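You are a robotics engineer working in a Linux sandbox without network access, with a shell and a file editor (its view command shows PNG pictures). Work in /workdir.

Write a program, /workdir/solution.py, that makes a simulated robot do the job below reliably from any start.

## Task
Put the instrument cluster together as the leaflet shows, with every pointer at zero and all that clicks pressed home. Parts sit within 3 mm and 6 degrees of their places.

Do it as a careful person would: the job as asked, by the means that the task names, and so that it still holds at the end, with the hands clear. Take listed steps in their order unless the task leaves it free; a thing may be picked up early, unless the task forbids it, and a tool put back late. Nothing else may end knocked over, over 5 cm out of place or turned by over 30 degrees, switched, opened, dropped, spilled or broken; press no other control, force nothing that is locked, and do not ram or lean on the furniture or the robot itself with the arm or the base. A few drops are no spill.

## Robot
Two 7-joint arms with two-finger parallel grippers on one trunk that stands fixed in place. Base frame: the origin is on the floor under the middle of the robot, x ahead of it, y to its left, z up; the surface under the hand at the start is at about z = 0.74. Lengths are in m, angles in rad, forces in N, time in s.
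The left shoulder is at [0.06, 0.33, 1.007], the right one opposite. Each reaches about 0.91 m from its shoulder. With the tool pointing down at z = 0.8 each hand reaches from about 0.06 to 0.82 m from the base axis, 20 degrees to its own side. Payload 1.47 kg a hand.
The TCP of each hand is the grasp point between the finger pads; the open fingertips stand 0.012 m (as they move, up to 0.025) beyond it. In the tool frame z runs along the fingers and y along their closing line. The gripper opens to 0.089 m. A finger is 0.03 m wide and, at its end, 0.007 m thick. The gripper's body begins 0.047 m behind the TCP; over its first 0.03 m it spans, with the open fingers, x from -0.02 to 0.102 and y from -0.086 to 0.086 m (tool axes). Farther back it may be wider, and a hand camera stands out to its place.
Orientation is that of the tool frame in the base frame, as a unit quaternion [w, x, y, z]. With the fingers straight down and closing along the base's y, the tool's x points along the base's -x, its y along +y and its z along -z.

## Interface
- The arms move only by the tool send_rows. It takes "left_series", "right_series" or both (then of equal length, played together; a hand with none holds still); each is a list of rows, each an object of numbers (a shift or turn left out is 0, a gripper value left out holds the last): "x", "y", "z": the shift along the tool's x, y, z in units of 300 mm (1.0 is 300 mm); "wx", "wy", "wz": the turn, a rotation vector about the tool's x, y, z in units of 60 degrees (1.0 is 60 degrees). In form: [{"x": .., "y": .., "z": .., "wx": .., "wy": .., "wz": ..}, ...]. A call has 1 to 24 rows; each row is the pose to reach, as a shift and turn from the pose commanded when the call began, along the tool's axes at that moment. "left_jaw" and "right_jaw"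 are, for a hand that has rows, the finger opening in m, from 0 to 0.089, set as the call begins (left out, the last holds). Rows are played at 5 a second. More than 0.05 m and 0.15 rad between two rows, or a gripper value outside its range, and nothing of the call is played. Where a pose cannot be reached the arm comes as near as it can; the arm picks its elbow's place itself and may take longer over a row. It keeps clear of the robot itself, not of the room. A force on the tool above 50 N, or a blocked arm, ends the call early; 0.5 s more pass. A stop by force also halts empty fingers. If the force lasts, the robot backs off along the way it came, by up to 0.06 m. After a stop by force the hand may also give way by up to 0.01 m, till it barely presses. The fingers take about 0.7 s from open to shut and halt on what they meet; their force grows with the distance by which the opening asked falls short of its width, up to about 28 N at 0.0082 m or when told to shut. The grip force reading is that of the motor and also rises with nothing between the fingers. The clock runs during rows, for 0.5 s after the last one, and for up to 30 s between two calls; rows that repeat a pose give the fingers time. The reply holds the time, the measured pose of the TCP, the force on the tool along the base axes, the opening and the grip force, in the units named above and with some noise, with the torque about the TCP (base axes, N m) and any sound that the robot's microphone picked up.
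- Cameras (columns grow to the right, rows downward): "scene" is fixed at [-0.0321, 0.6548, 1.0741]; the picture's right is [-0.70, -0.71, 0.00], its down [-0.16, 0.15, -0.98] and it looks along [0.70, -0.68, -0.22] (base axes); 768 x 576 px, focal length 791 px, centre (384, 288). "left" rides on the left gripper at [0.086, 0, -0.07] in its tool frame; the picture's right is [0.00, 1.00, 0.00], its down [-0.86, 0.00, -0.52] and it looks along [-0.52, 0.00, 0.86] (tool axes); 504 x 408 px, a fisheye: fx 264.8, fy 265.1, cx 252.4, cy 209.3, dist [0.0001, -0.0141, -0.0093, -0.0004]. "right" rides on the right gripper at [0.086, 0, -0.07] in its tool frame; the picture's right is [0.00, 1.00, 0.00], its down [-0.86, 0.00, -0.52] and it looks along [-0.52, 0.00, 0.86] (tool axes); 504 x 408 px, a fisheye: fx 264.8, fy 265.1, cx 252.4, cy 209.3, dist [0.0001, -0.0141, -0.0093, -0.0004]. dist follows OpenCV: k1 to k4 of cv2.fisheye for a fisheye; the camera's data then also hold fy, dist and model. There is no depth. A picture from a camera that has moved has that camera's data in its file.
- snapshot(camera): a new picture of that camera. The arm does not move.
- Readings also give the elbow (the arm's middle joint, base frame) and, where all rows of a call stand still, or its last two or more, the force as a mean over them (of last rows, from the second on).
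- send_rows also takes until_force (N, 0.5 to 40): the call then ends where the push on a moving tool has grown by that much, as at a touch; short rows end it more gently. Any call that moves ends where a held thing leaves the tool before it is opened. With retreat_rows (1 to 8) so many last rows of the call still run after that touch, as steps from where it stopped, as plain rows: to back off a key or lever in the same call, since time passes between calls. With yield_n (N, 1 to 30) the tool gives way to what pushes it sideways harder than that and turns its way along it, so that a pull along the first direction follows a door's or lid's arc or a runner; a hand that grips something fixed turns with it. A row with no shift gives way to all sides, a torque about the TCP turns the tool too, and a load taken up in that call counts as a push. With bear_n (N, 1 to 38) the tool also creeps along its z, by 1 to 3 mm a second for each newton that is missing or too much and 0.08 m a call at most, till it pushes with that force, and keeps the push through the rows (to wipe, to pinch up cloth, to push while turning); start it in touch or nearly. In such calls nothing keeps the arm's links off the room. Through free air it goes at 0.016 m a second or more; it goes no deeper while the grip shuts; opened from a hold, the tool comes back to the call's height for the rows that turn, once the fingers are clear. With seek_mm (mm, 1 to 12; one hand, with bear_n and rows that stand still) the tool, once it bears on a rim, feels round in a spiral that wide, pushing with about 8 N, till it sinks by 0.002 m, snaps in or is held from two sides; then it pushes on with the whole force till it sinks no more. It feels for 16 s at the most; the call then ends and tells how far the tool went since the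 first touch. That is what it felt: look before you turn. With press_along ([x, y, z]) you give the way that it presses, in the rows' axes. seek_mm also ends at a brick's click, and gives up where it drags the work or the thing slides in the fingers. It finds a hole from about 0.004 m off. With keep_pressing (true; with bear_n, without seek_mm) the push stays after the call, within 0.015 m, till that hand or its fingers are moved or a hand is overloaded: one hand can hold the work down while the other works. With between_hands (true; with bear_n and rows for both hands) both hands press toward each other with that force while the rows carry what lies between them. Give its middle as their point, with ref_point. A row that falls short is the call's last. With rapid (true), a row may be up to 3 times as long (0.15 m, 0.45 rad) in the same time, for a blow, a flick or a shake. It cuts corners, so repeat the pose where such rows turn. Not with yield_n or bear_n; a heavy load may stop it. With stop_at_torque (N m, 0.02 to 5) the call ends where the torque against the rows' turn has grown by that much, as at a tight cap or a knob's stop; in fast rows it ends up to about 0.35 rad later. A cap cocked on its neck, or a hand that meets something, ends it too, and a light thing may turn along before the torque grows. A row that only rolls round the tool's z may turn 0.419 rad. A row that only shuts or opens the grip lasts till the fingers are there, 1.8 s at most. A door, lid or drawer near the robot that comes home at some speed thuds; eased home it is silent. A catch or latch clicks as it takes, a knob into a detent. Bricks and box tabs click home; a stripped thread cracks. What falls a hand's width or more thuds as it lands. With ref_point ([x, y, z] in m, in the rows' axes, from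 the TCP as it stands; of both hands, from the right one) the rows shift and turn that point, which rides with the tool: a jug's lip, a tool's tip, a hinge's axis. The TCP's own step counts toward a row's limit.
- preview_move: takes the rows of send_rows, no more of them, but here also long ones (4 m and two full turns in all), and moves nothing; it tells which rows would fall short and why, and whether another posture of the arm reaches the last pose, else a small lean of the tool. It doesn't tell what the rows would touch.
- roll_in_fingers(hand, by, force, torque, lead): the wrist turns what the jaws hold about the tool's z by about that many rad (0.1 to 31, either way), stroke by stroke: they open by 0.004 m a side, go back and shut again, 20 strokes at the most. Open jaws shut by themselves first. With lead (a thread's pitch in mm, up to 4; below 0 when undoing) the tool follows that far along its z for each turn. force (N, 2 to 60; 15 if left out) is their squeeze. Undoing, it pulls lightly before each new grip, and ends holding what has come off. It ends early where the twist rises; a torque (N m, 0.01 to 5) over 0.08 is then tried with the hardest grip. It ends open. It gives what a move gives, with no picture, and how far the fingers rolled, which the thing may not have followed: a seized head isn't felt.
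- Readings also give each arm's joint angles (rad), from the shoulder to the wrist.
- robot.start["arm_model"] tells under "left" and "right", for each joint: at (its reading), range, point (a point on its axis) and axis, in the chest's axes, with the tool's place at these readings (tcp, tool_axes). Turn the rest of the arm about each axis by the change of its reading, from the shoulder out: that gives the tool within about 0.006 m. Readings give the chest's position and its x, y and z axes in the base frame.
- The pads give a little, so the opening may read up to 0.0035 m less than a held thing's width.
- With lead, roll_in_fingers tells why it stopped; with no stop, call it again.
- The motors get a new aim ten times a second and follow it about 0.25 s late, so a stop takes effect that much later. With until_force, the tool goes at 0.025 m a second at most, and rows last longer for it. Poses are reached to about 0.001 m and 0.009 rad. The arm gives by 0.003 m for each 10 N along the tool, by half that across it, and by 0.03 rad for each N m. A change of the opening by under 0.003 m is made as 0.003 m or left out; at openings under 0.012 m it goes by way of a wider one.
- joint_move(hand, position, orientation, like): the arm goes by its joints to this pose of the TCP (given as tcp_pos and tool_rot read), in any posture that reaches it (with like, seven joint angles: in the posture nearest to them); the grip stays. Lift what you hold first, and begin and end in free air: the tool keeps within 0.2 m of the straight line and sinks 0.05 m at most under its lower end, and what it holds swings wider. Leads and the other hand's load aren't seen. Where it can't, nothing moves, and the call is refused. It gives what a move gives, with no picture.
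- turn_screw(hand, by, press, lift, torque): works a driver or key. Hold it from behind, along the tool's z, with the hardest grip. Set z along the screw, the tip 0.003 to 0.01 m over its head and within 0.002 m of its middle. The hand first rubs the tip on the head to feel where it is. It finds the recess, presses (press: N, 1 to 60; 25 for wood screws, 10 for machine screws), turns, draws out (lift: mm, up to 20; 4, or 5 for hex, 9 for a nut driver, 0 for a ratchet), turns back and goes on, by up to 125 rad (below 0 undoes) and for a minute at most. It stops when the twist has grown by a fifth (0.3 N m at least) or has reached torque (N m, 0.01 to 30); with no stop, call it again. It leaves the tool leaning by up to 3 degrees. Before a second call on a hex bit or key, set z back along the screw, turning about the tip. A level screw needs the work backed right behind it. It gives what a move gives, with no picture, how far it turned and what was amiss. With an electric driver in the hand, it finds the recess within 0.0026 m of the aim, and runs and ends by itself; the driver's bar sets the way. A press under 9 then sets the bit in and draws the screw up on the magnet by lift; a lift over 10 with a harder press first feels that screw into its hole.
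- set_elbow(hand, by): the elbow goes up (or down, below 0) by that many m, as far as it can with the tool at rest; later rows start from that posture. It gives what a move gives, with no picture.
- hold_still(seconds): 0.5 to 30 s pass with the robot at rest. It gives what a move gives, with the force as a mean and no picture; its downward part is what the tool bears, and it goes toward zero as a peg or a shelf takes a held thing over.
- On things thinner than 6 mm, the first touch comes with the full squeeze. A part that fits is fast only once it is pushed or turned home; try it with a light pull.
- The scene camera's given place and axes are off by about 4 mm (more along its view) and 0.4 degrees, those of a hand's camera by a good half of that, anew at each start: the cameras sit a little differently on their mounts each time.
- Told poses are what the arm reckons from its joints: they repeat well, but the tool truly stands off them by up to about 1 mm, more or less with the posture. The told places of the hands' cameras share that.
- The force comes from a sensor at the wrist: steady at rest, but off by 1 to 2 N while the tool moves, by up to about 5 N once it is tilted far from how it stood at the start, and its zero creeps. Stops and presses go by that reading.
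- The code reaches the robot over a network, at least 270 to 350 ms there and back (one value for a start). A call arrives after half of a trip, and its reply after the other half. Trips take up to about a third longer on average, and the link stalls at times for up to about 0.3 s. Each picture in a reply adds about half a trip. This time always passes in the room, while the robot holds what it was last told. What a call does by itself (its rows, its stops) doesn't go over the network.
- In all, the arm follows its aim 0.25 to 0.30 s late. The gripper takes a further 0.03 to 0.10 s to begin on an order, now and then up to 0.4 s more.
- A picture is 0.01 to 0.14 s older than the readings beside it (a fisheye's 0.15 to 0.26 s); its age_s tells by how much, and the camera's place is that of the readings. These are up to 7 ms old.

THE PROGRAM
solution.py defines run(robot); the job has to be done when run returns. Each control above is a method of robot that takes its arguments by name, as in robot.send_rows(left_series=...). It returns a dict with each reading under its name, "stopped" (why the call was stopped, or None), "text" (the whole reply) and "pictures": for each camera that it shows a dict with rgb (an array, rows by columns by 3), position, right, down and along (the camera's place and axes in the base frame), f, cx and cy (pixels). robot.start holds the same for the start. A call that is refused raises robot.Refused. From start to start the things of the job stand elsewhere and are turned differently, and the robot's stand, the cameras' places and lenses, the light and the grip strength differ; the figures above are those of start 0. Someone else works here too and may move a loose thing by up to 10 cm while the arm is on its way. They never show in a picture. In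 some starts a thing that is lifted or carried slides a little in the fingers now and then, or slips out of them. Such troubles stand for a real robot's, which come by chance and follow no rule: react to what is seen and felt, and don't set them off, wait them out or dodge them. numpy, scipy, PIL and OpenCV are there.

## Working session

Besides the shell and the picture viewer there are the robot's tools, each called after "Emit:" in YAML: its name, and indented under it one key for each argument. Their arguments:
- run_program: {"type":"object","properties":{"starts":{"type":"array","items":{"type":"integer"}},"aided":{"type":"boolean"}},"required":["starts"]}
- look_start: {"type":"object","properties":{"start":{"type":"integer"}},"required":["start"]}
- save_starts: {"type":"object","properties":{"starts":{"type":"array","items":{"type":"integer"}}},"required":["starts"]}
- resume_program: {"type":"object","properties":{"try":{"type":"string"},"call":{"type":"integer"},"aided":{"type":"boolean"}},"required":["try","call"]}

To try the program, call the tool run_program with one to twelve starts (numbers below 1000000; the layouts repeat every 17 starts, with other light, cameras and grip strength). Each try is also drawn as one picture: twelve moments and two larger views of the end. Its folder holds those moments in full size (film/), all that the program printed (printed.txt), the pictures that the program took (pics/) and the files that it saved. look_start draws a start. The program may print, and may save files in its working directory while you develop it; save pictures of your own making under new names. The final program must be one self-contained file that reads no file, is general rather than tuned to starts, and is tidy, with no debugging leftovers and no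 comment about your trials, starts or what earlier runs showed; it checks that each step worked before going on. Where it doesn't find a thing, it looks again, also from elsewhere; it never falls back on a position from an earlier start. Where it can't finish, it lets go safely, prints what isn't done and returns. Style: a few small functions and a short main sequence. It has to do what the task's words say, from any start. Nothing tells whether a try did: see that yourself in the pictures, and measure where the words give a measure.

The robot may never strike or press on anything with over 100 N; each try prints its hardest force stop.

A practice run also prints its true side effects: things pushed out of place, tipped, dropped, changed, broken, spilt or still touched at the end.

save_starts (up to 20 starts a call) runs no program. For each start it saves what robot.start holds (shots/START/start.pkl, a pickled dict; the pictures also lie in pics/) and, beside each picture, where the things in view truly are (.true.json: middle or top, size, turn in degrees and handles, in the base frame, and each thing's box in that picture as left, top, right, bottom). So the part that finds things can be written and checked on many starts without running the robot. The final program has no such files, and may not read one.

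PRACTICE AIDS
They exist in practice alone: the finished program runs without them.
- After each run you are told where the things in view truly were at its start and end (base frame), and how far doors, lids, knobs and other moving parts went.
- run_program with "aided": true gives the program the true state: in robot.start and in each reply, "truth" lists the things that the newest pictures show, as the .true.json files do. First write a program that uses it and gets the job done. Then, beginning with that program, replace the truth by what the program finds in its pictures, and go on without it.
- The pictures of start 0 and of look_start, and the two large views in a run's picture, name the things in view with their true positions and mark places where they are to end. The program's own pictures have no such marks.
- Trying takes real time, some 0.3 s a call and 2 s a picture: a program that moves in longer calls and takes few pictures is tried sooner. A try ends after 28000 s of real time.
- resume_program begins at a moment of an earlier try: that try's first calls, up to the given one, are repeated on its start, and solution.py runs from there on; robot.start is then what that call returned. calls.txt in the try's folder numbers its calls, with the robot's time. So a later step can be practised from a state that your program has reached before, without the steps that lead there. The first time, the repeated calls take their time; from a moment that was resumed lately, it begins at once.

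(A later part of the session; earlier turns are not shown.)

View /workdir/v/a.png

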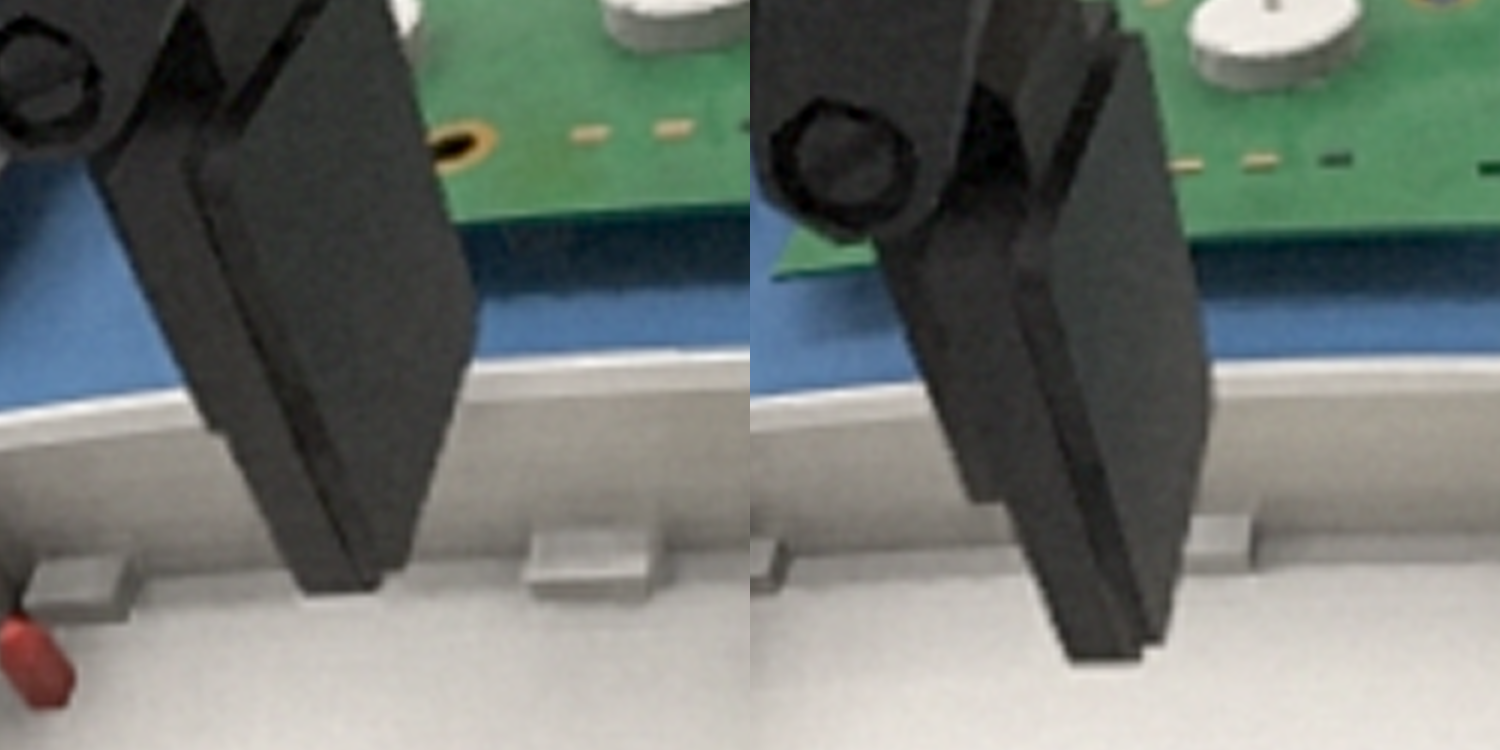

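```bash
cd /workdir && ls -la . src v | head -150
```

```text
.:
total 104
drwxr-xr-x  8 agent agent 4096 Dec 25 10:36 .
drwxr-xr-x 22 root  root  4096 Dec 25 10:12 ..
-rw-r--r--  1 agent agent 1775 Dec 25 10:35 dev.py
-rw-r--r--  1 agent agent  654 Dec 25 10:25 devlog.py
-rw-r--r--  1 agent agent 2891 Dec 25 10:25 geo.py
-rw-r--r--  1 agent agent 1332 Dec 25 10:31 m1.py
-rw-r--r--  1 agent agent 1953 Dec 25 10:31 m2.py
-rw-r--r--  1 agent agent 2505 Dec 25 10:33 m3.py
-rw-r--r--  1 agent agent 1783 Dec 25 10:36 m4.py
-rw-r--r--  1 agent agent 3256 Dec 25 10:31 meas.py
-rwxr-xr-x  1 agent agent  232 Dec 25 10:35 mk.sh
drwxr-xr-x  2 agent agent 4096 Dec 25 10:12 pics
drwxr-xr-x  6 agent agent 4096 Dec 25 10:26 runs
-rw-r--r--  1 agent agent 1010 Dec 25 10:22 sheet.py
drwxr-xr-x 19 agent agent 4096 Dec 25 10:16 shots
-rw-r--r--  1 agent agent 5306 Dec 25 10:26 solution.py
drwxr-xr-x  2 agent agent 4096 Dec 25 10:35 src
drwxr-xr-x  3 agent agent 4096 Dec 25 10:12 start0
-rw-r--r--  1 agent agent  468 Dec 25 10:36 t1.py
drwxr-xr-x  2 agent agent 4096 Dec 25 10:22 v
-rw-r--r--  1 agent agent  895 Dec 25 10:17 x1.py
-rw-r--r--  1 agent agent 1271 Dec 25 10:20 x2.py
-rw-r--r--  1 agent agent 1808 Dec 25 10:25 x3.py
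-rw-r--r--  1 agent agent 2844 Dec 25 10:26 xlib.py

src:
total 36
drwxr-xr-x 2 agent agent  4096 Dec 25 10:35 .
drwxr-xr-x 8 agent agent  4096 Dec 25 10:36 ..
-rw-r--r-- 1 agent agent  2155 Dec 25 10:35 10_base.py
-rw-r--r-- 1 agent agent 10764 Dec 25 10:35 20_vision.py
-rw-r--r-- 1 agent agent  5906 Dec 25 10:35 30_hand.py
-rw-r--r-- 1 agent agent  1963 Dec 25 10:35 40_parts.py

v:
total 16184
drwxr-xr-x 2 agent agent    4096 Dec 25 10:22 .
drwxr-xr-x 8 agent agent    4096 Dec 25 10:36 ..
-rw-r--r-- 1 agent agent  683730 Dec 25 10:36 a.png
-rw-r--r-- 1 agent agent 2478420 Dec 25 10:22 b.png
-rw-r--r-- 1 agent agent 3681448 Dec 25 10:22 c.png
-rw-r--r-- 1 agent agent 2551865 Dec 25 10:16 scene_a.png
-rw-r--r-- 1 agent agent 2530805 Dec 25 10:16 scene_b.png
-rw-r--r-- 1 agent agent 2421564 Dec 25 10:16 scene_c.png
-rw-r--r-- 1 agent agent 2200301 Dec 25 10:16 scene_d.png
```

```bash
cd /workdir && cat src/10_base.py src/20_vision.py
```

```text
"""Puts the instrument cluster together in the order of the leaflet.

Poses are 4x4 matrices. Part frames have x to the right and y to the rear of the
finished cluster and z up; their measures are given in mm.
"""
import cv2
import numpy as np
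from scipy import ndimage
from scipy.spatial.transform import Rotation

MM = 1e-3


class Trouble(Exception):
    """A step did not work out."""


# ---------------------------------------------------------------- poses

def pose(position=(0, 0, 0), rotation=np.eye(3)):
    T = np.eye(4)
    T[:3, :3], T[:3, 3] = rotation, position
    return T


def shift(x=0.0, y=0.0, z=0.0):
    """A shift in mm."""
    return pose(np.array([x, y, z]) * MM)


def spin(vector):
    """A turn by a rotation vector in rad."""
    return pose(rotation=cv2.Rodrigues(np.array(vector, float))[0])


def turn(x=0.0, y=0.0, z=0.0):
    """A turn by a rotation vector in degrees."""
    return spin(np.radians([x, y, z]))


def inv(T):
    return pose(-T[:3, :3].T @ T[:3, 3], T[:3, :3].T)


def apply(T, points):
    return np.asarray(points) @ T[:3, :3].T + T[:3, 3]


def rotvec(T):
    return Rotation.from_matrix(T[:3, :3]).as_rotvec()


def unit(v):
    return v / (np.linalg.norm(v, axis=-1, keepdims=True) + 1e-12)


def heading(T):
    return np.degrees(np.arctan2(T[1, 0], T[0, 0]))


def level(T):
    return pose(T[:3, 3]) @ turn(z=heading(T))


def apart(A, B):
    """The distance in mm and the angle in degrees between two poses."""
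    return np.linalg.norm(A[:3, 3] - B[:3, 3]) / MM, np.degrees(np.linalg.norm(rotvec(inv(A) @ B)))


def blend(A, B, t):
    T = A @ spin(rotvec(inv(A) @ B) * t)
    T[:3, 3] = A[:3, 3] + t * (B[:3, 3] - A[:3, 3])
    return T


DOWN = turn(y=180)
CAMERA = shift(86, 0, -70) @ turn(y=-31) @ turn(z=90)


def hand_at(position, yaw=0.0, lean=0.0):
    """A tool pose pointing down; at yaw 0 its camera is on the robot's side, and lean tips it forward."""
    return pose(position) @ turn(z=yaw) @ turn(y=-lean) @ DOWN


def tip_length(width):
    """How far the fingertips stand beyond the TCP (mm) at this opening (mm)."""
    return np.sqrt(55 ** 2 - (width / 2 - 9) ** 2) - 29.9


# ---------------------------------------------------------------- shapes

def line(a, b, sign=0, step=4.0):
    """Edge samples: point, tangent and contrast (1: brighter on the tangent's left seen from above)."""
    a, b = np.array(a, float), np.array(b, float)
    n = max(2, int(np.linalg.norm(b - a) / step))
    t = np.linspace(0, 1, n + 2)[1:-1, None]
    return np.hstack([(a + t * (b - a)) * MM, np.tile([*unit(b - a), sign], (n, 1))])


def frame(x, y, z, w, h, sign=0, step=4.0):
    corners = [(x + i * w / 2, y + j * h / 2, z) for i, j in ((-1, -1), (1, -1), (1, 1), (-1, 1))]
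    return np.vstack([line(corners[k - 1], corners[k], sign, step) for k in range(4)])


def ring(x, y, z, r, sign=0, n=16):
    a = np.arange(n) * 2 * np.pi / n
    c, s, one = np.cos(a), np.sin(a), np.ones(n)
    return np.stack([(x + r * c) * MM, (y + r * s) * MM, z * one * MM, -s, c, 0 * one, sign * one], 1)


class Box:
    def __init__(self, x, y, z):
        self.low, self.high = np.sort([x, y, z], 1).T * MM

    def span(self, origin, rays):
        """Where the rays enter and leave the solid."""
        rays = np.where(np.abs(rays) < 1e-9, 1e-9, rays)
        a, b = (self.low - origin) / rays, (self.high - origin) / rays
        return np.minimum(a, b).max(-1), np.maximum(a, b).min(-1)

    def distance(self, points):
        return np.linalg.norm(np.maximum(0, np.maximum(self.low - points, points - self.high)), axis=-1)

    def outline(self, eye, step):
        (x0, y0, z0), (x1, y1, z1) = self.low / MM, self.high / MM
        return np.vstack([frame((x0 + x1) / 2, (y0 + y1) / 2, z, x1 - x0, y1 - y0, 0, step) for z in (z0, z1)]
                         + [line((x, y, z0), (x, y, z1), 0, step) for x in (x0, x1) for y in (y0, y1)])


class Rod:
    """An upright cylinder."""

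    def __init__(self, x, y, z, r):
        self.centre, self.z, self.r = np.array([x, y]) * MM, np.array(z) * MM, r * MM

    def span(self, origin, rays):
        o, d = origin[:2] - self.centre, rays[..., :2]
        a, b = (d * d).sum(-1) + 1e-12, d @ o
        square = b * b - a * (o @ o - self.r ** 2)
        root = np.sqrt(np.abs(square)) * np.sign(square)
        ends = (self.z - origin[2]) / np.where(np.abs(rays[..., 2:]) < 1e-9, 1e-9, rays[..., 2:])
        return np.maximum((-b - root) / a, ends.min(-1)), np.minimum((-b + root) / a, ends.max(-1))

    def distance(self, points):
        side = np.linalg.norm(points[..., :2] - self.centre, axis=-1) - self.r
        end = np.maximum(self.z[0] - points[..., 2], points[..., 2] - self.z[1])
        return np.hypot(np.maximum(side, 0), np.maximum(end, 0))

    def outline(self, eye, step):
        (x, y), (z0, z1), r = self.centre / MM, self.z / MM, self.r / MM
        edges = [ring(x, y, z, r, 0, max(12, int(6.3 * r / step))) for z in (z0, z1)]
        to_eye = eye[:2] - self.centre
        half = np.arccos(min(1.0, self.r / (np.linalg.norm(to_eye) + 1e-9)))
        for a in np.arctan2(to_eye[1], to_eye[0]) + np.array([-half, half]):
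            p = (x + r * np.cos(a), y + r * np.sin(a))
            edges.append(line((*p, z0), (*p, z1), 0, step))
        return np.vstack(edges)


class Shape:
    """Solids, and the edges by which they are recognised: given marks and the outlines of some solids."""

    def __init__(self, solids, marks=(), outlined=(), step=1.5):
        self.solids, self.marks, self.outlined, self.step = [*solids, *outlined], list(marks), outlined, step

    def hides(self, eye, points, margin=0.6 * MM):
        depth = np.linalg.norm(points - eye, axis=-1)
        rays, hidden = (points - eye) / depth[..., None], np.zeros(depth.shape, bool)
        for solid in self.solids:
            enter, leave = solid.span(eye, rays)
            hidden |= (enter > 0) & (np.minimum(leave, depth) - enter > margin)
        return hidden

    def edges(self, eye):
        edges = np.vstack(self.marks + [solid.outline(eye, self.step) for solid in self.outlined])
        return edges[~self.hides(eye, edges[:, :3])]

    def distance(self, points):
        return np.min([solid.distance(points) for solid in self.solids], 0)


def gripper_shape(width, grow=0.0):
    """The gripper in its tool frame, with the edges of the fingers that its camera sees."""
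    h, t, g = width / 2, tip_length(width), grow
    solids, marks = [Box((-40, 38), (-54, 54), (-150, -44 + g))], []
    for s in (-1, 1):
        solids += [Box((-15.5 - g, 15.5 + g), (s * (h - g), s * (h + 7 + g)), (t - 42, t + g)),
                   Box((-8 - g, 8 + g), (s * h, s * (h + 13 + g)), (t - 42, t - 9 + g)),
                   Box((-16 - g, 16 + g), (s * (h - g - 2), s * (h / 2 + 52 + g)), (-60, t - 42 + g))]
        marks += [line((15.6, s * (h + 7), t - 14), (15.6, s * (h + 7), t), 0, 1.5),
                  line((15.6, s * (h + 2.8), t), (15.6, s * (h + 6.4), t), 0, 0.5)]
        if width > 25:
            marks += [line((-15, s * h, t - 0.9), (15, s * h, t - 0.9), 0, 2.0),
                      line((-15, s * h, t - 18), (-15, s * h, t - 0.9), 0, 2.0)]
    return Shape(solids, marks)


# ---------------------------------------------------------------- pictures

class View:
    """A picture of a hand's camera, with the pose of the tool that took it."""

    def __init__(self, picture, hand):
        self.hand, self.width = hand, hand.width
        self.rgb = picture['rgb'].astype(np.float32)
        self.focal = np.array([picture['f'], picture['fy']])
        self.centre = np.array([picture['cx'], picture['cy']])
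        self.dist = np.array([*picture['dist'][::-1], 1.0])
        axes = Rotation.from_matrix(np.array([picture[k] for k in ('right', 'down', 'along')]).T)
        self.tool = pose(picture['position'], axes.as_matrix()) @ inv(CAMERA)
        self.gripper = gripper_shape(self.width, grow=1.2)

    @property
    def camera(self):
        return self.tool @ self.hand.mount

    def project(self, points):
        """Pixels of points given in the camera's frame."""
        r = np.linalg.norm(points[..., :2], axis=-1) + 1e-12
        angle = np.arctan2(r, points[..., 2])
        return self.centre + self.focal * points[..., :2] * (angle * np.polyval(self.dist, angle ** 2) / r)[..., None]

    def colours(self, pixels, how=cv2.INTER_LINEAR):
        pixels = pixels.astype(np.float32)
        return cv2.remap(self.rgb, pixels[..., 0], pixels[..., 1], how)

    def shows(self, points, past_gripper=True):
        """Which points of the camera's frame lie in the picture."""
        pixels, size = self.project(points), np.array(self.rgb.shape[1::-1])
        seen = ((pixels > 3) & (pixels < size - 4)).all(-1) & (unit(points)[..., 2] > 0.53)
        if past_gripper:
            mount = self.hand.mount
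            seen &= ~self.gripper.hides(mount[:3, 3], apply(mount, points), 0.0)
        return seen

    def find_edges(self, T, edges, reach):
        """For each edge sample the strongest step in colour across it: pixel, normal and weight."""
        points = apply(T, edges[:, :3])
        pixels = self.project(points)
        along = unit(self.project(points + 1e-4 * edges[:, 3:6] @ T[:3, :3].T) - pixels)
        normal = along[:, ::-1] * (1, -1)
        offsets = np.arange(-reach - 1, reach + 1.01, 0.25)
        across = pixels[:, None] + offsets[:, None] * normal[:, None]
        profile = sum(self.colours(across + k * along[:, None], cv2.INTER_CUBIC) for k in (-1, 0, 1)) / 3
        step, offsets = profile[:, 6:] - profile[:, :-6], offsets[3:-3]
        strength = np.where(edges[:, 6:] == 0, np.linalg.norm(step, axis=2), edges[:, 6:] * step.sum(2) / 1.7)
        before, here, after = strength[:, :-2], strength[:, 1:-1], strength[:, 2:]
        peaks = np.where((here >= before) & (here > after), here, 0) / (1 + (offsets[1:-1] / reach) ** 2)
        best = np.arange(len(edges)), peaks.argmax(1)
        a, b, c = before[best], here[best], after[best]
        offset = offsets[1:-1][best[1]] + 0.25 * np.clip((a - c) / (2 * (a - 2 * b + c) - 1e-6), -1, 1)
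        return pixels + offset[:, None] * normal, normal, np.clip((peaks[best] - 5) / 20, 0, 1)


def fit_edges(pairs, place, spread, reaches):
    """Finds the parameters x for which shapes best match pictures.

    pairs holds (view, shape, other things in the way); place(x) gives each shape's pose in
    its camera, and spread how far each parameter is expected to be from zero.
    Returns x and the share of the edges that were found where they belong.
    """
    spread = np.asarray(spread, float)
    x, share = np.zeros(len(spread)), 0.0
    for reach in reaches:
        found = []
        for k, ((view, shape, others), T) in enumerate(zip(pairs, place(x))):
            if others is None:
                edges = np.vstack(shape.marks)
            else:
                edges = shape.edges(inv(T)[:3, 3])
                points = apply(T, edges[:, :3])
                seen = view.shows(points)
                for other, where in others:
                    into = inv(where) @ view.camera
                    seen &= ~other.hides(into[:3, 3], apply(into, points))
                edges = edges[seen]
            if len(edges) > 3:
                found.append((k, view, edges[:, :3], *view.find_edges(T, edges, reach)))
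        if not found:
            return x, 0.0

        def misses(x):
            poses = place(x)
            return np.concatenate([((view.project(apply(poses[k], points)) - pixels) * normal).sum(1)
                                   for k, view, points, pixels, normal, _ in found])
        clear = np.concatenate([f[-1] for f in found])
        miss, change = misses(x), np.zeros(len(x))
        slopes = np.stack([(misses(x + 0.01 * e) - miss) / 0.01 for e in np.eye(len(x))], 1)
        for scale in (0.6, 0.4, 0.25, 0.2, 0.2):
            weight = 4 * clear / (1 + ((miss + slopes @ change) / (scale * reach)) ** 2) ** 2
            change = -np.linalg.solve(slopes.T * weight @ slopes + np.diag(spread ** -2),
                                      slopes.T * weight @ miss + x / spread ** 2)
        x = x + change
        share = np.mean((clear > 0.15) & (np.abs(miss + slopes @ change) < 0.7))
    return x, share


def nudge(x):
    return shift(*x[:3]) @ turn(*x[3:6])


FIXED = 1e-3
FLAT = (5, 5, 2, FIXED, FIXED, 4)
FREE = (5, 5, 5, 3, 3, 4)
WIDE, NARROW = (7, 5, 3.5, 2.5, 1.5, 1.5), (3, 2, 1.5, 1.5)


def locate(views, shape, guess, spread=FLAT, reaches=WIDE, others=()):
    """A part's pose near a guess, and how well it matches; spread is along and about the part's axes."""
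    cameras = [inv(view.camera) @ guess for view in views]
    x, share = fit_edges([(view, shape, others) for view in views],
                         lambda x: [C @ nudge(x) for C in cameras], spread, reaches)
    return guess @ nudge(x), share
```

```bash
cd /workdir && cat src/30_hand.py src/40_parts.py dev.py mk.sh devlog.py geo.py sheet.py
```

```text
# ---------------------------------------------------------------- arms

class Arm:
    """Forward and inverse kinematics from the robot's own arm model."""

    def __init__(self, start, side):
        model = start['arm_model'][side]
        self.chest = pose(start['chest position'], np.array(start['chest axes']).T)
        self.zero, self.limits = np.array(model['at']), np.array(model['range']).T
        self.points, self.axes = np.array(model['point']), unit(np.array(model['axis']))
        self.tool = pose(model['tcp'], Rotation.from_matrix(np.array(model['tool_axes']).T).as_matrix())
        self.shoulder = apply(self.chest, self.points[0])
        self.sense = 1 if side == 'left' else -1

    def forward(self, q):
        """The tool's pose and its Jacobian."""
        T, points, axes = self.chest, [], []
        for point, axis, angle in zip(self.points, self.axes, q - self.zero):
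            points.append(apply(T, point))
            axes.append(T[:3, :3] @ axis)
            joint = spin(axis * angle)
            joint[:3, 3] = point - joint[:3, :3] @ point
            T = T @ joint
        T = T @ self.tool
        return T, np.vstack([np.cross(axes, T[:3, 3] - points).T, np.transpose(axes)])

    def spare(self, T):
        """How much reach is left at this pose, in m."""
        to_shoulder = self.shoulder - apply(T, (0, 0, -0.247))
        along = to_shoulder @ T[:3, 2]
        return 0.648 - np.hypot(along, np.sqrt(max(to_shoulder @ to_shoulder - along ** 2, 0)) - 0.076)

    def posture(self, T):
        """Joint angles for a pose with the elbow up and clear of the joint limits, or None."""
        way = apply(T, (0, 0, -0.247)) - self.shoulder
        azimuth = np.arctan2(way[1], way[0])
        roll = (self.sense * (np.arctan2(-T[1, 0], -T[0, 0]) - azimuth)) % (2 * np.pi) - np.pi
        low, high = self.limits[0] + 0.25, self.limits[1] - 0.25
        for last in (roll, -roll, 0.0):
            q = np.array([-self.sense * azimuth, 0.4, 0.0, 1.9, 0.0, 0.9, np.clip(last, low[6], high[6])])
            for step in range(40):
                now, jacobian = self.forward(q)
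                error = np.r_[T[:3, 3] - now[:3, 3], 0.3 * rotvec(T @ inv(now))]
                jacobian[3:] *= 0.3
                wish = np.where((q < low) | (q > high), 0.1, [0, 0, 1e-2, 0, 0, 0, 0]) * (step < 30)
                goal = np.clip(q * [1, 1, 0, 1, 1, 1, 1], low, high)
                change = np.linalg.solve(jacobian.T @ jacobian + np.diag(wish ** 2 + 2e-4),
                                         jacobian.T @ error + wish ** 2 * (goal - q))
                q = q + change * min(1, 0.4 / (np.abs(change).max() + 1e-9))
            if np.linalg.norm(error) < 1e-3 and (q > low - 0.12).all() and (q < high + 0.12).all():
                return q
        return None


class Hand:
    """One arm with its gripper and camera."""

    def __init__(self, robot, side):
        self.robot, self.side, self.arm = robot, side, Arm(robot.start, side)
        self.mount, self.heard = CAMERA, ''
        self.note(robot.start)
        self.aim = self.pose

    def note(self, reply):
        """Takes over the readings of a reply."""
        w, x, y, z = reply[self.side + '_tool_rot']
        self.pose = pose(reply[self.side + '_tcp_pos'], Rotation.from_quat([x, y, z, w]).as_matrix())
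        self.force = np.array(reply[self.side + '_ft_force'])
        self.width = reply[self.side + '_grip_width'] / MM
        self.text, self.stopped = reply['text'], reply['stopped']

    def rows(self, path):
        steps = [inv(self.aim) @ T for T in path]
        return [dict(zip(('x', 'y', 'z', 'wx', 'wy', 'wz'),
                         np.r_[step[:3, 3] / 0.3, rotvec(step) / (np.pi / 3)].tolist())) for step in steps]

    def arrive(self, reply, goal, on_line=True):
        """Keeps track of the commanded pose after a move; tells whether the goal was reached."""
        self.note(reply)
        if 'out of reach' in self.text or not on_line:
            self.aim = self.pose
            return False
        if self.stopped:
            way = goal[:3, 3] - self.aim[:3, 3]
            done = (self.pose[:3, 3] - self.aim[:3, 3]) @ way / (way @ way + 1e-9)
            goal = blend(self.aim, goal, np.clip(done, 0, 1))
        distance, angle = apart(goal, self.pose)
        self.aim = goal if distance < 8 and angle < 3 else self.pose
        return not self.stopped

    def move(self, goal, jaw=None, step=30.0, rest=0, **options):
        """Goes straight to a pose, by step mm a row, and rests there for some rows."""
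        while True:
            distance, angle = apart(self.aim, goal)
            count = max(1, int(np.ceil(max(distance / step, angle / 7))))
            path = [blend(self.aim, goal, (k + 1) / count) for k in range(min(count, 24 - rest))]
            last = len(path) == count
            order = {self.side + '_series': self.rows(path + [goal] * (rest * last)), **options}
            if jaw is not None:
                order[self.side + '_jaw'] = float(np.clip(jaw * MM, 0, 0.089))
            reached = self.arrive(self.robot.send_rows(**order), path[-1], 'bear_n' not in options)
            if last or not reached:
                return reached

    def travel(self, goal):
        """Goes through free air by the joints."""
        q = self.arm.posture(goal)
        if q is None:
            raise Trouble('a pose is out of reach')
        x, y, z, w = Rotation.from_matrix(goal[:3, :3]).as_quat()
        self.note(self.robot.joint_move(hand=self.side, position=goal[:3, 3].tolist(),
                                        orientation=[w, x, y, z], like=q.tolist()))
        self.aim = goal

    def jaw(self, width):
        self.move(self.aim, jaw=width, rest=2)

    def look(self):
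        view = View(self.robot.snapshot(camera=self.side)['pictures'][self.side], self)
        self.pose = view.tool
        return view


# ---------------------------------------------------------------- parts

def mirrored(*places):
    return [(s * x, y) for x, y in places for s in (-1, 1)]


SOCKETS, SPINDLES, SLOT, STEM = mirrored((21, 27), (79, -29)), mirrored((48, 6), (105, -2)), (0, -33), (108, -36)

HOUSING = Shape([Box((-128, 128), (s * 50, s * 52), (-30, 0)) for s in (-1, 1)]
                + [Box((s * 126, s * 128), (-52, 52), (-30, 0)) for s in (-1, 1)],
                [frame(0, 0, 0, 256, 104, 1), frame(0, 0, 0, 252, 100, -1)])
CIRCUIT = Shape([Box((-124, 124), (-48, 48), (-1.6, 0)), Rod(*STEM, (0, 50), 1.6)]
                + [Rod(*p, (0, 8), 14.4) for p in SPINDLES] + [Rod(*p, (8, 22), 1) for p in SPINDLES],
                [frame(0, 0, 0, 248, 96, step=8), frame(*SLOT, 0, 24.8, 3.7, -1, 3)]
                + [ring(*p, 0, 3.6, -1, 12) for p in SOCKETS] + [ring(*p, 8, 14.5, 1, 24) for p in SPINDLES])
DIAL = Shape([Box((-124, 124), (-48, 48), (-2, 0)), Box((-14, 14), (29, 43), (0, 11))],
             [frame(0, 0, 0, 248, 96, step=6), frame(*SLOT, 0, 31.7, 13.7)]
             + [ring(*p, 0, r + d * 0.45, d, 24) for p, r in zip(SPINDLES, (37.75, 37.75, 16.75, 16.75))
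                for d in (-1, 1)])


def calibrate(hand, views, housing, circuit):
    """Finds how the camera sits on its hand from its own fingers and the level housing and circuit board."""
    pairs = [(view, shape, others) for view in views
             for shape, others in ((gripper_shape(view.width), None), (HOUSING, ()), (CIRCUIT, ()))]
    start = hand.mount

    def place(x):
        mount = inv(start @ nudge(x))
        parts = [T @ shift(*p[:3]) @ turn(z=p[3]) for T, p in ((housing, x[6:10]), (circuit, x[10:14]))]
        return [mount @ T for view in views for T in (np.eye(4), *(inv(view.tool) @ part for part in parts))]
    x, share = fit_edges(pairs, place, [3, 3, 5, 0.4, 0.4, 0.4] + [6, 6, 6, 3] * 2, (14, 10) + WIDE)
    hand.mount = start @ nudge(x)
    return x, share
"""offline helpers: exec the sources, rebuild views from logs"""
import glob,sys,types
import numpy as np
from PIL import Image
import geo
from geo import loadlog,withrgb,rundir
from sheet import tile
np.set_printoptions(suppress=True,precision=3,linewidth=200)
for _f in sorted(glob.glob('/workdir/src/*.py')): exec(compile(open(_f).read(),_f,'exec'))
class FakeHand:
    def __init__(s,side): s.side=side; s.mount=CAMERA; s.width=88.9
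def views_of(n,hands=None):
    hands=hands or {c:FakeHand(c) for c in('left','right')}; out=[]
    for i,name,kw,d in loadlog(n):
        for c in hands:
            if c+'_grip_width' in d: hands[c].width=d[c+'_grip_width']*1e3
            if c in d['pictures'] and 'file' in d['pictures'][c]:
                v=View(withrgb(d['pictures'][c]),hands[c]); v.call=i; v.side=c; v.truth=d.get('truth'); out.append(v)
    return out,hands
def at(x,y,z,yaw=-90): return pose((x,y,z))@turn(z=yaw)
def show(T): return np.r_[T[:3,3]*1e3,heading(T),np.degrees(np.arccos(np.clip(T[2,2],-1,1)))].round(2)
def overlay(v,items,k=3,crop=None,gamma=0.75):
    im=cv2.resize((255*(v.rgb/255)**gamma).astype(np.uint8),None,fx=k,fy=k,interpolation=cv2.INTER_CUBIC); px=[]
    for j,(shape,T) in enumerate(items):
        C=inv(v.camera)@T; E=shape.edges(inv(C)[:3,3]); P=apply(C,E[:,:3]); ok=v.shows(P)
        for u,o in zip(v.project(P),ok):
            cv2.circle(im,(int((u[0]+.5)*k),int((u[1]+.5)*k)),1,[(255,0,0),(255,255,0),(0,255,255),(255,0,255)][j%4] if o else (90,90,255),-1)
        px.append(v.project(P).mean(0))
    if crop:
        im=np.pad(im,((crop,crop),(crop,crop),(0,0))); c=np.clip((px[0]*k).astype(int),0,[504*k,408*k])+crop; im=im[c[1]-crop//2:c[1]+crop//2,c[0]-crop//2:c[0]+crop//2]
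    return np.ascontiguousarray(im[::-1,::-1])
#!/bin/bash
# mk.sh [experiment.py]: sources + dev logger + experiment -> solution.py
cd /workdir
if [ -z "$1" ]; then cat src/*.py > solution.py; else cat src/*.py devlog.py "$@" > solution.py; fi
python3 -m py_compile solution.py
import pickle as _pk
class Logged:
    """development only: records every call and reply"""
    def __init__(s,robot):
        s._r=robot; s.start=robot.start; s.Refused=robot.Refused; s.n=0; s.f=open('log.pkl','wb'); s._put('start',{},robot.start)
    def _put(s,name,kw,r):
        d={k:v for k,v in r.items() if k!='pictures'}
        d['pictures']={c:{a:b for a,b in p.items() if a!='rgb'} for c,p in (r.get('pictures') or {}).items()}
        _pk.dump((s.n,name,kw,d),s.f); s.f.flush()
    def __getattr__(s,name):
        fn=getattr(s._r,name)
        def call(**kw):
            r=fn(**kw); s.n+=1; s._put(name,kw,r); return r
        return call
import numpy as np, cv2, json, pickle
from PIL import Image
def loadpic(path):
    p=json.load(open(path.replace('.png','.json')))
    p={k:(np.array(v) if isinstance(v,list) else v) for k,v in p.items()}
    p['rgb']=np.array(Image.open(path).convert('RGB'))
    return p
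def camR(p): return np.array([p['right'],p['down'],p['along']],float)
def project(p,P):
    P=np.asarray(P,float); c=(P-p['position'])@camR(p).T
    if 'dist' in p:
        r=np.hypot(c[...,0],c[...,1]); th=np.arctan2(r,c[...,2]); k=p['dist']; t2=th*th
        d=th*(1+t2*(k[0]+t2*(k[1]+t2*(k[2]+t2*k[3]))))/np.maximum(r,1e-12)
        return np.stack([p['cx']+p['f']*c[...,0]*d,p['cy']+p['fy']*c[...,1]*d],-1)
    return np.stack([p['cx']+p['f']*c[...,0]/c[...,2],p['cy']+p['f']*c[...,1]/c[...,2]],-1)
def ray(p,uv):
    uv=np.asarray(uv,float)
    x=(uv[...,0]-p['cx'])/p['f']; y=(uv[...,1]-p['cy'])/p.get('fy',p['f'])
    if 'dist' in p:
        d=np.hypot(x,y); th=d.copy(); k=p['dist']
        for _ in range(12):
            t2=th*th; th=d/(1+t2*(k[0]+t2*(k[1]+t2*(k[2]+t2*k[3]))))
        s=np.sin(th)/np.maximum(d,1e-12); c=np.stack([x*s,y*s,np.cos(th)],-1)
    else:
        c=np.stack([x,y,np.ones_like(x)],-1); c/=np.linalg.norm(c,axis=-1,keepdims=True)
    return c@camR(p)
def onplane(p,uv,z):
    d=ray(p,uv); t=(z-p['position'][2])/d[...,2]
    return p['position']+d*t[...,None]
def tri(obs):
    A=np.zeros((3,3)); b=np.zeros(3)
    for p,uv in obs:
        d=ray(p,uv); M=np.eye(3)-np.outer(d,d); A+=M; b+=M@p['position']
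    X=np.linalg.solve(A,b)
    return X,[float(np.linalg.norm(project(p,X)-uv)) for p,uv in obs]
def warp(p,origin,u,v,w,h,res,interp=cv2.INTER_CUBIC):
    """picture of the plane origin+a*u+b*v, centred, a to the right, b down"""
    a=(np.arange(int(w/res))+.5)*res-w/2; b=(np.arange(int(h/res))+.5)*res-h/2
    P=np.asarray(origin,float)+a[None,:,None]*np.asarray(u,float)+b[:,None,None]*np.asarray(v,float)
    uv=project(p,P).astype(np.float32)
    return cv2.remap(p['rgb'],uv[...,0],uv[...,1],interp)
def zoom(p,P,size=0.04,px=360,up=(0,0,1)):
    """virtual pinhole view centred at P, size m wide at P"""
    P=np.asarray(P,float); d=P-p['position']; d/=np.linalg.norm(d)
    r=np.cross(d,up); r/=np.linalg.norm(r); dn=np.cross(d,r)
    return warp(p,P,r,dn,size,size,size/px)
import glob
def rundir(n): return sorted(glob.glob(f'/workdir/runs/{n:03d}_*'))[0]
def loadlog(n):
    out=[]; f=open(rundir(n)+'/log.pkl','rb')
    while True:
        try: out.append(pickle.load(f))
        except EOFError: break
    files=sorted(glob.glob(rundir(n)+'/pics/*.png')); q={c:[x for x in files if x.endswith(c+'.png')] for c in('left','right','scene')}
    for i,name,kw,d in out:
        for c,p in d['pictures'].items():
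            if q[c]: p['file']=q[c].pop(0)
    return out
def withrgb(p):
    p=dict(p); p['rgb']=np.array(Image.open(p['file']).convert('RGB')); return p
import sys,glob
from geo import *
def sheet(files,out,cols=3,k=1.0,box=None,flip=True):
    ims=[]
    for f in files:
        im=np.array(Image.open(f).convert('RGB'))
        if flip and 'scene' not in f: im=im[::-1,::-1]
        if box: im=im[box[1]:box[3],box[0]:box[2]]
        im=np.ascontiguousarray(cv2.resize(im,None,fx=k,fy=k,interpolation=cv2.INTER_CUBIC if k>=1 else cv2.INTER_AREA))
        cv2.putText(im,f.split('/')[-1][:-4],(2,14),0,0.5,(255,255,0),1)
        ims.append(im)
    tile(ims,out,cols)
def tile(ims,out,cols):
    h=max(i.shape[0] for i in ims); w=max(i.shape[1] for i in ims); rows=-(-len(ims)//cols)
    W=np.zeros((rows*h,cols*w,3),np.uint8)
    for j,i in enumerate(ims): W[j//cols*h:j//cols*h+i.shape[0],j%cols*w:j%cols*w+i.shape[1]]=i
    Image.fromarray(W).save(out)
if __name__=='__main__':
    run=glob.glob(f'runs/{sys.argv[1]}*')[0]; a,b=map(int,sys.argv[2:4])
    fs=sorted(glob.glob(run+'/pics/*.png'))[a:b]
    sheet(fs,sys.argv[4] if len(sys.argv)>4 else 'v/a.png')
```

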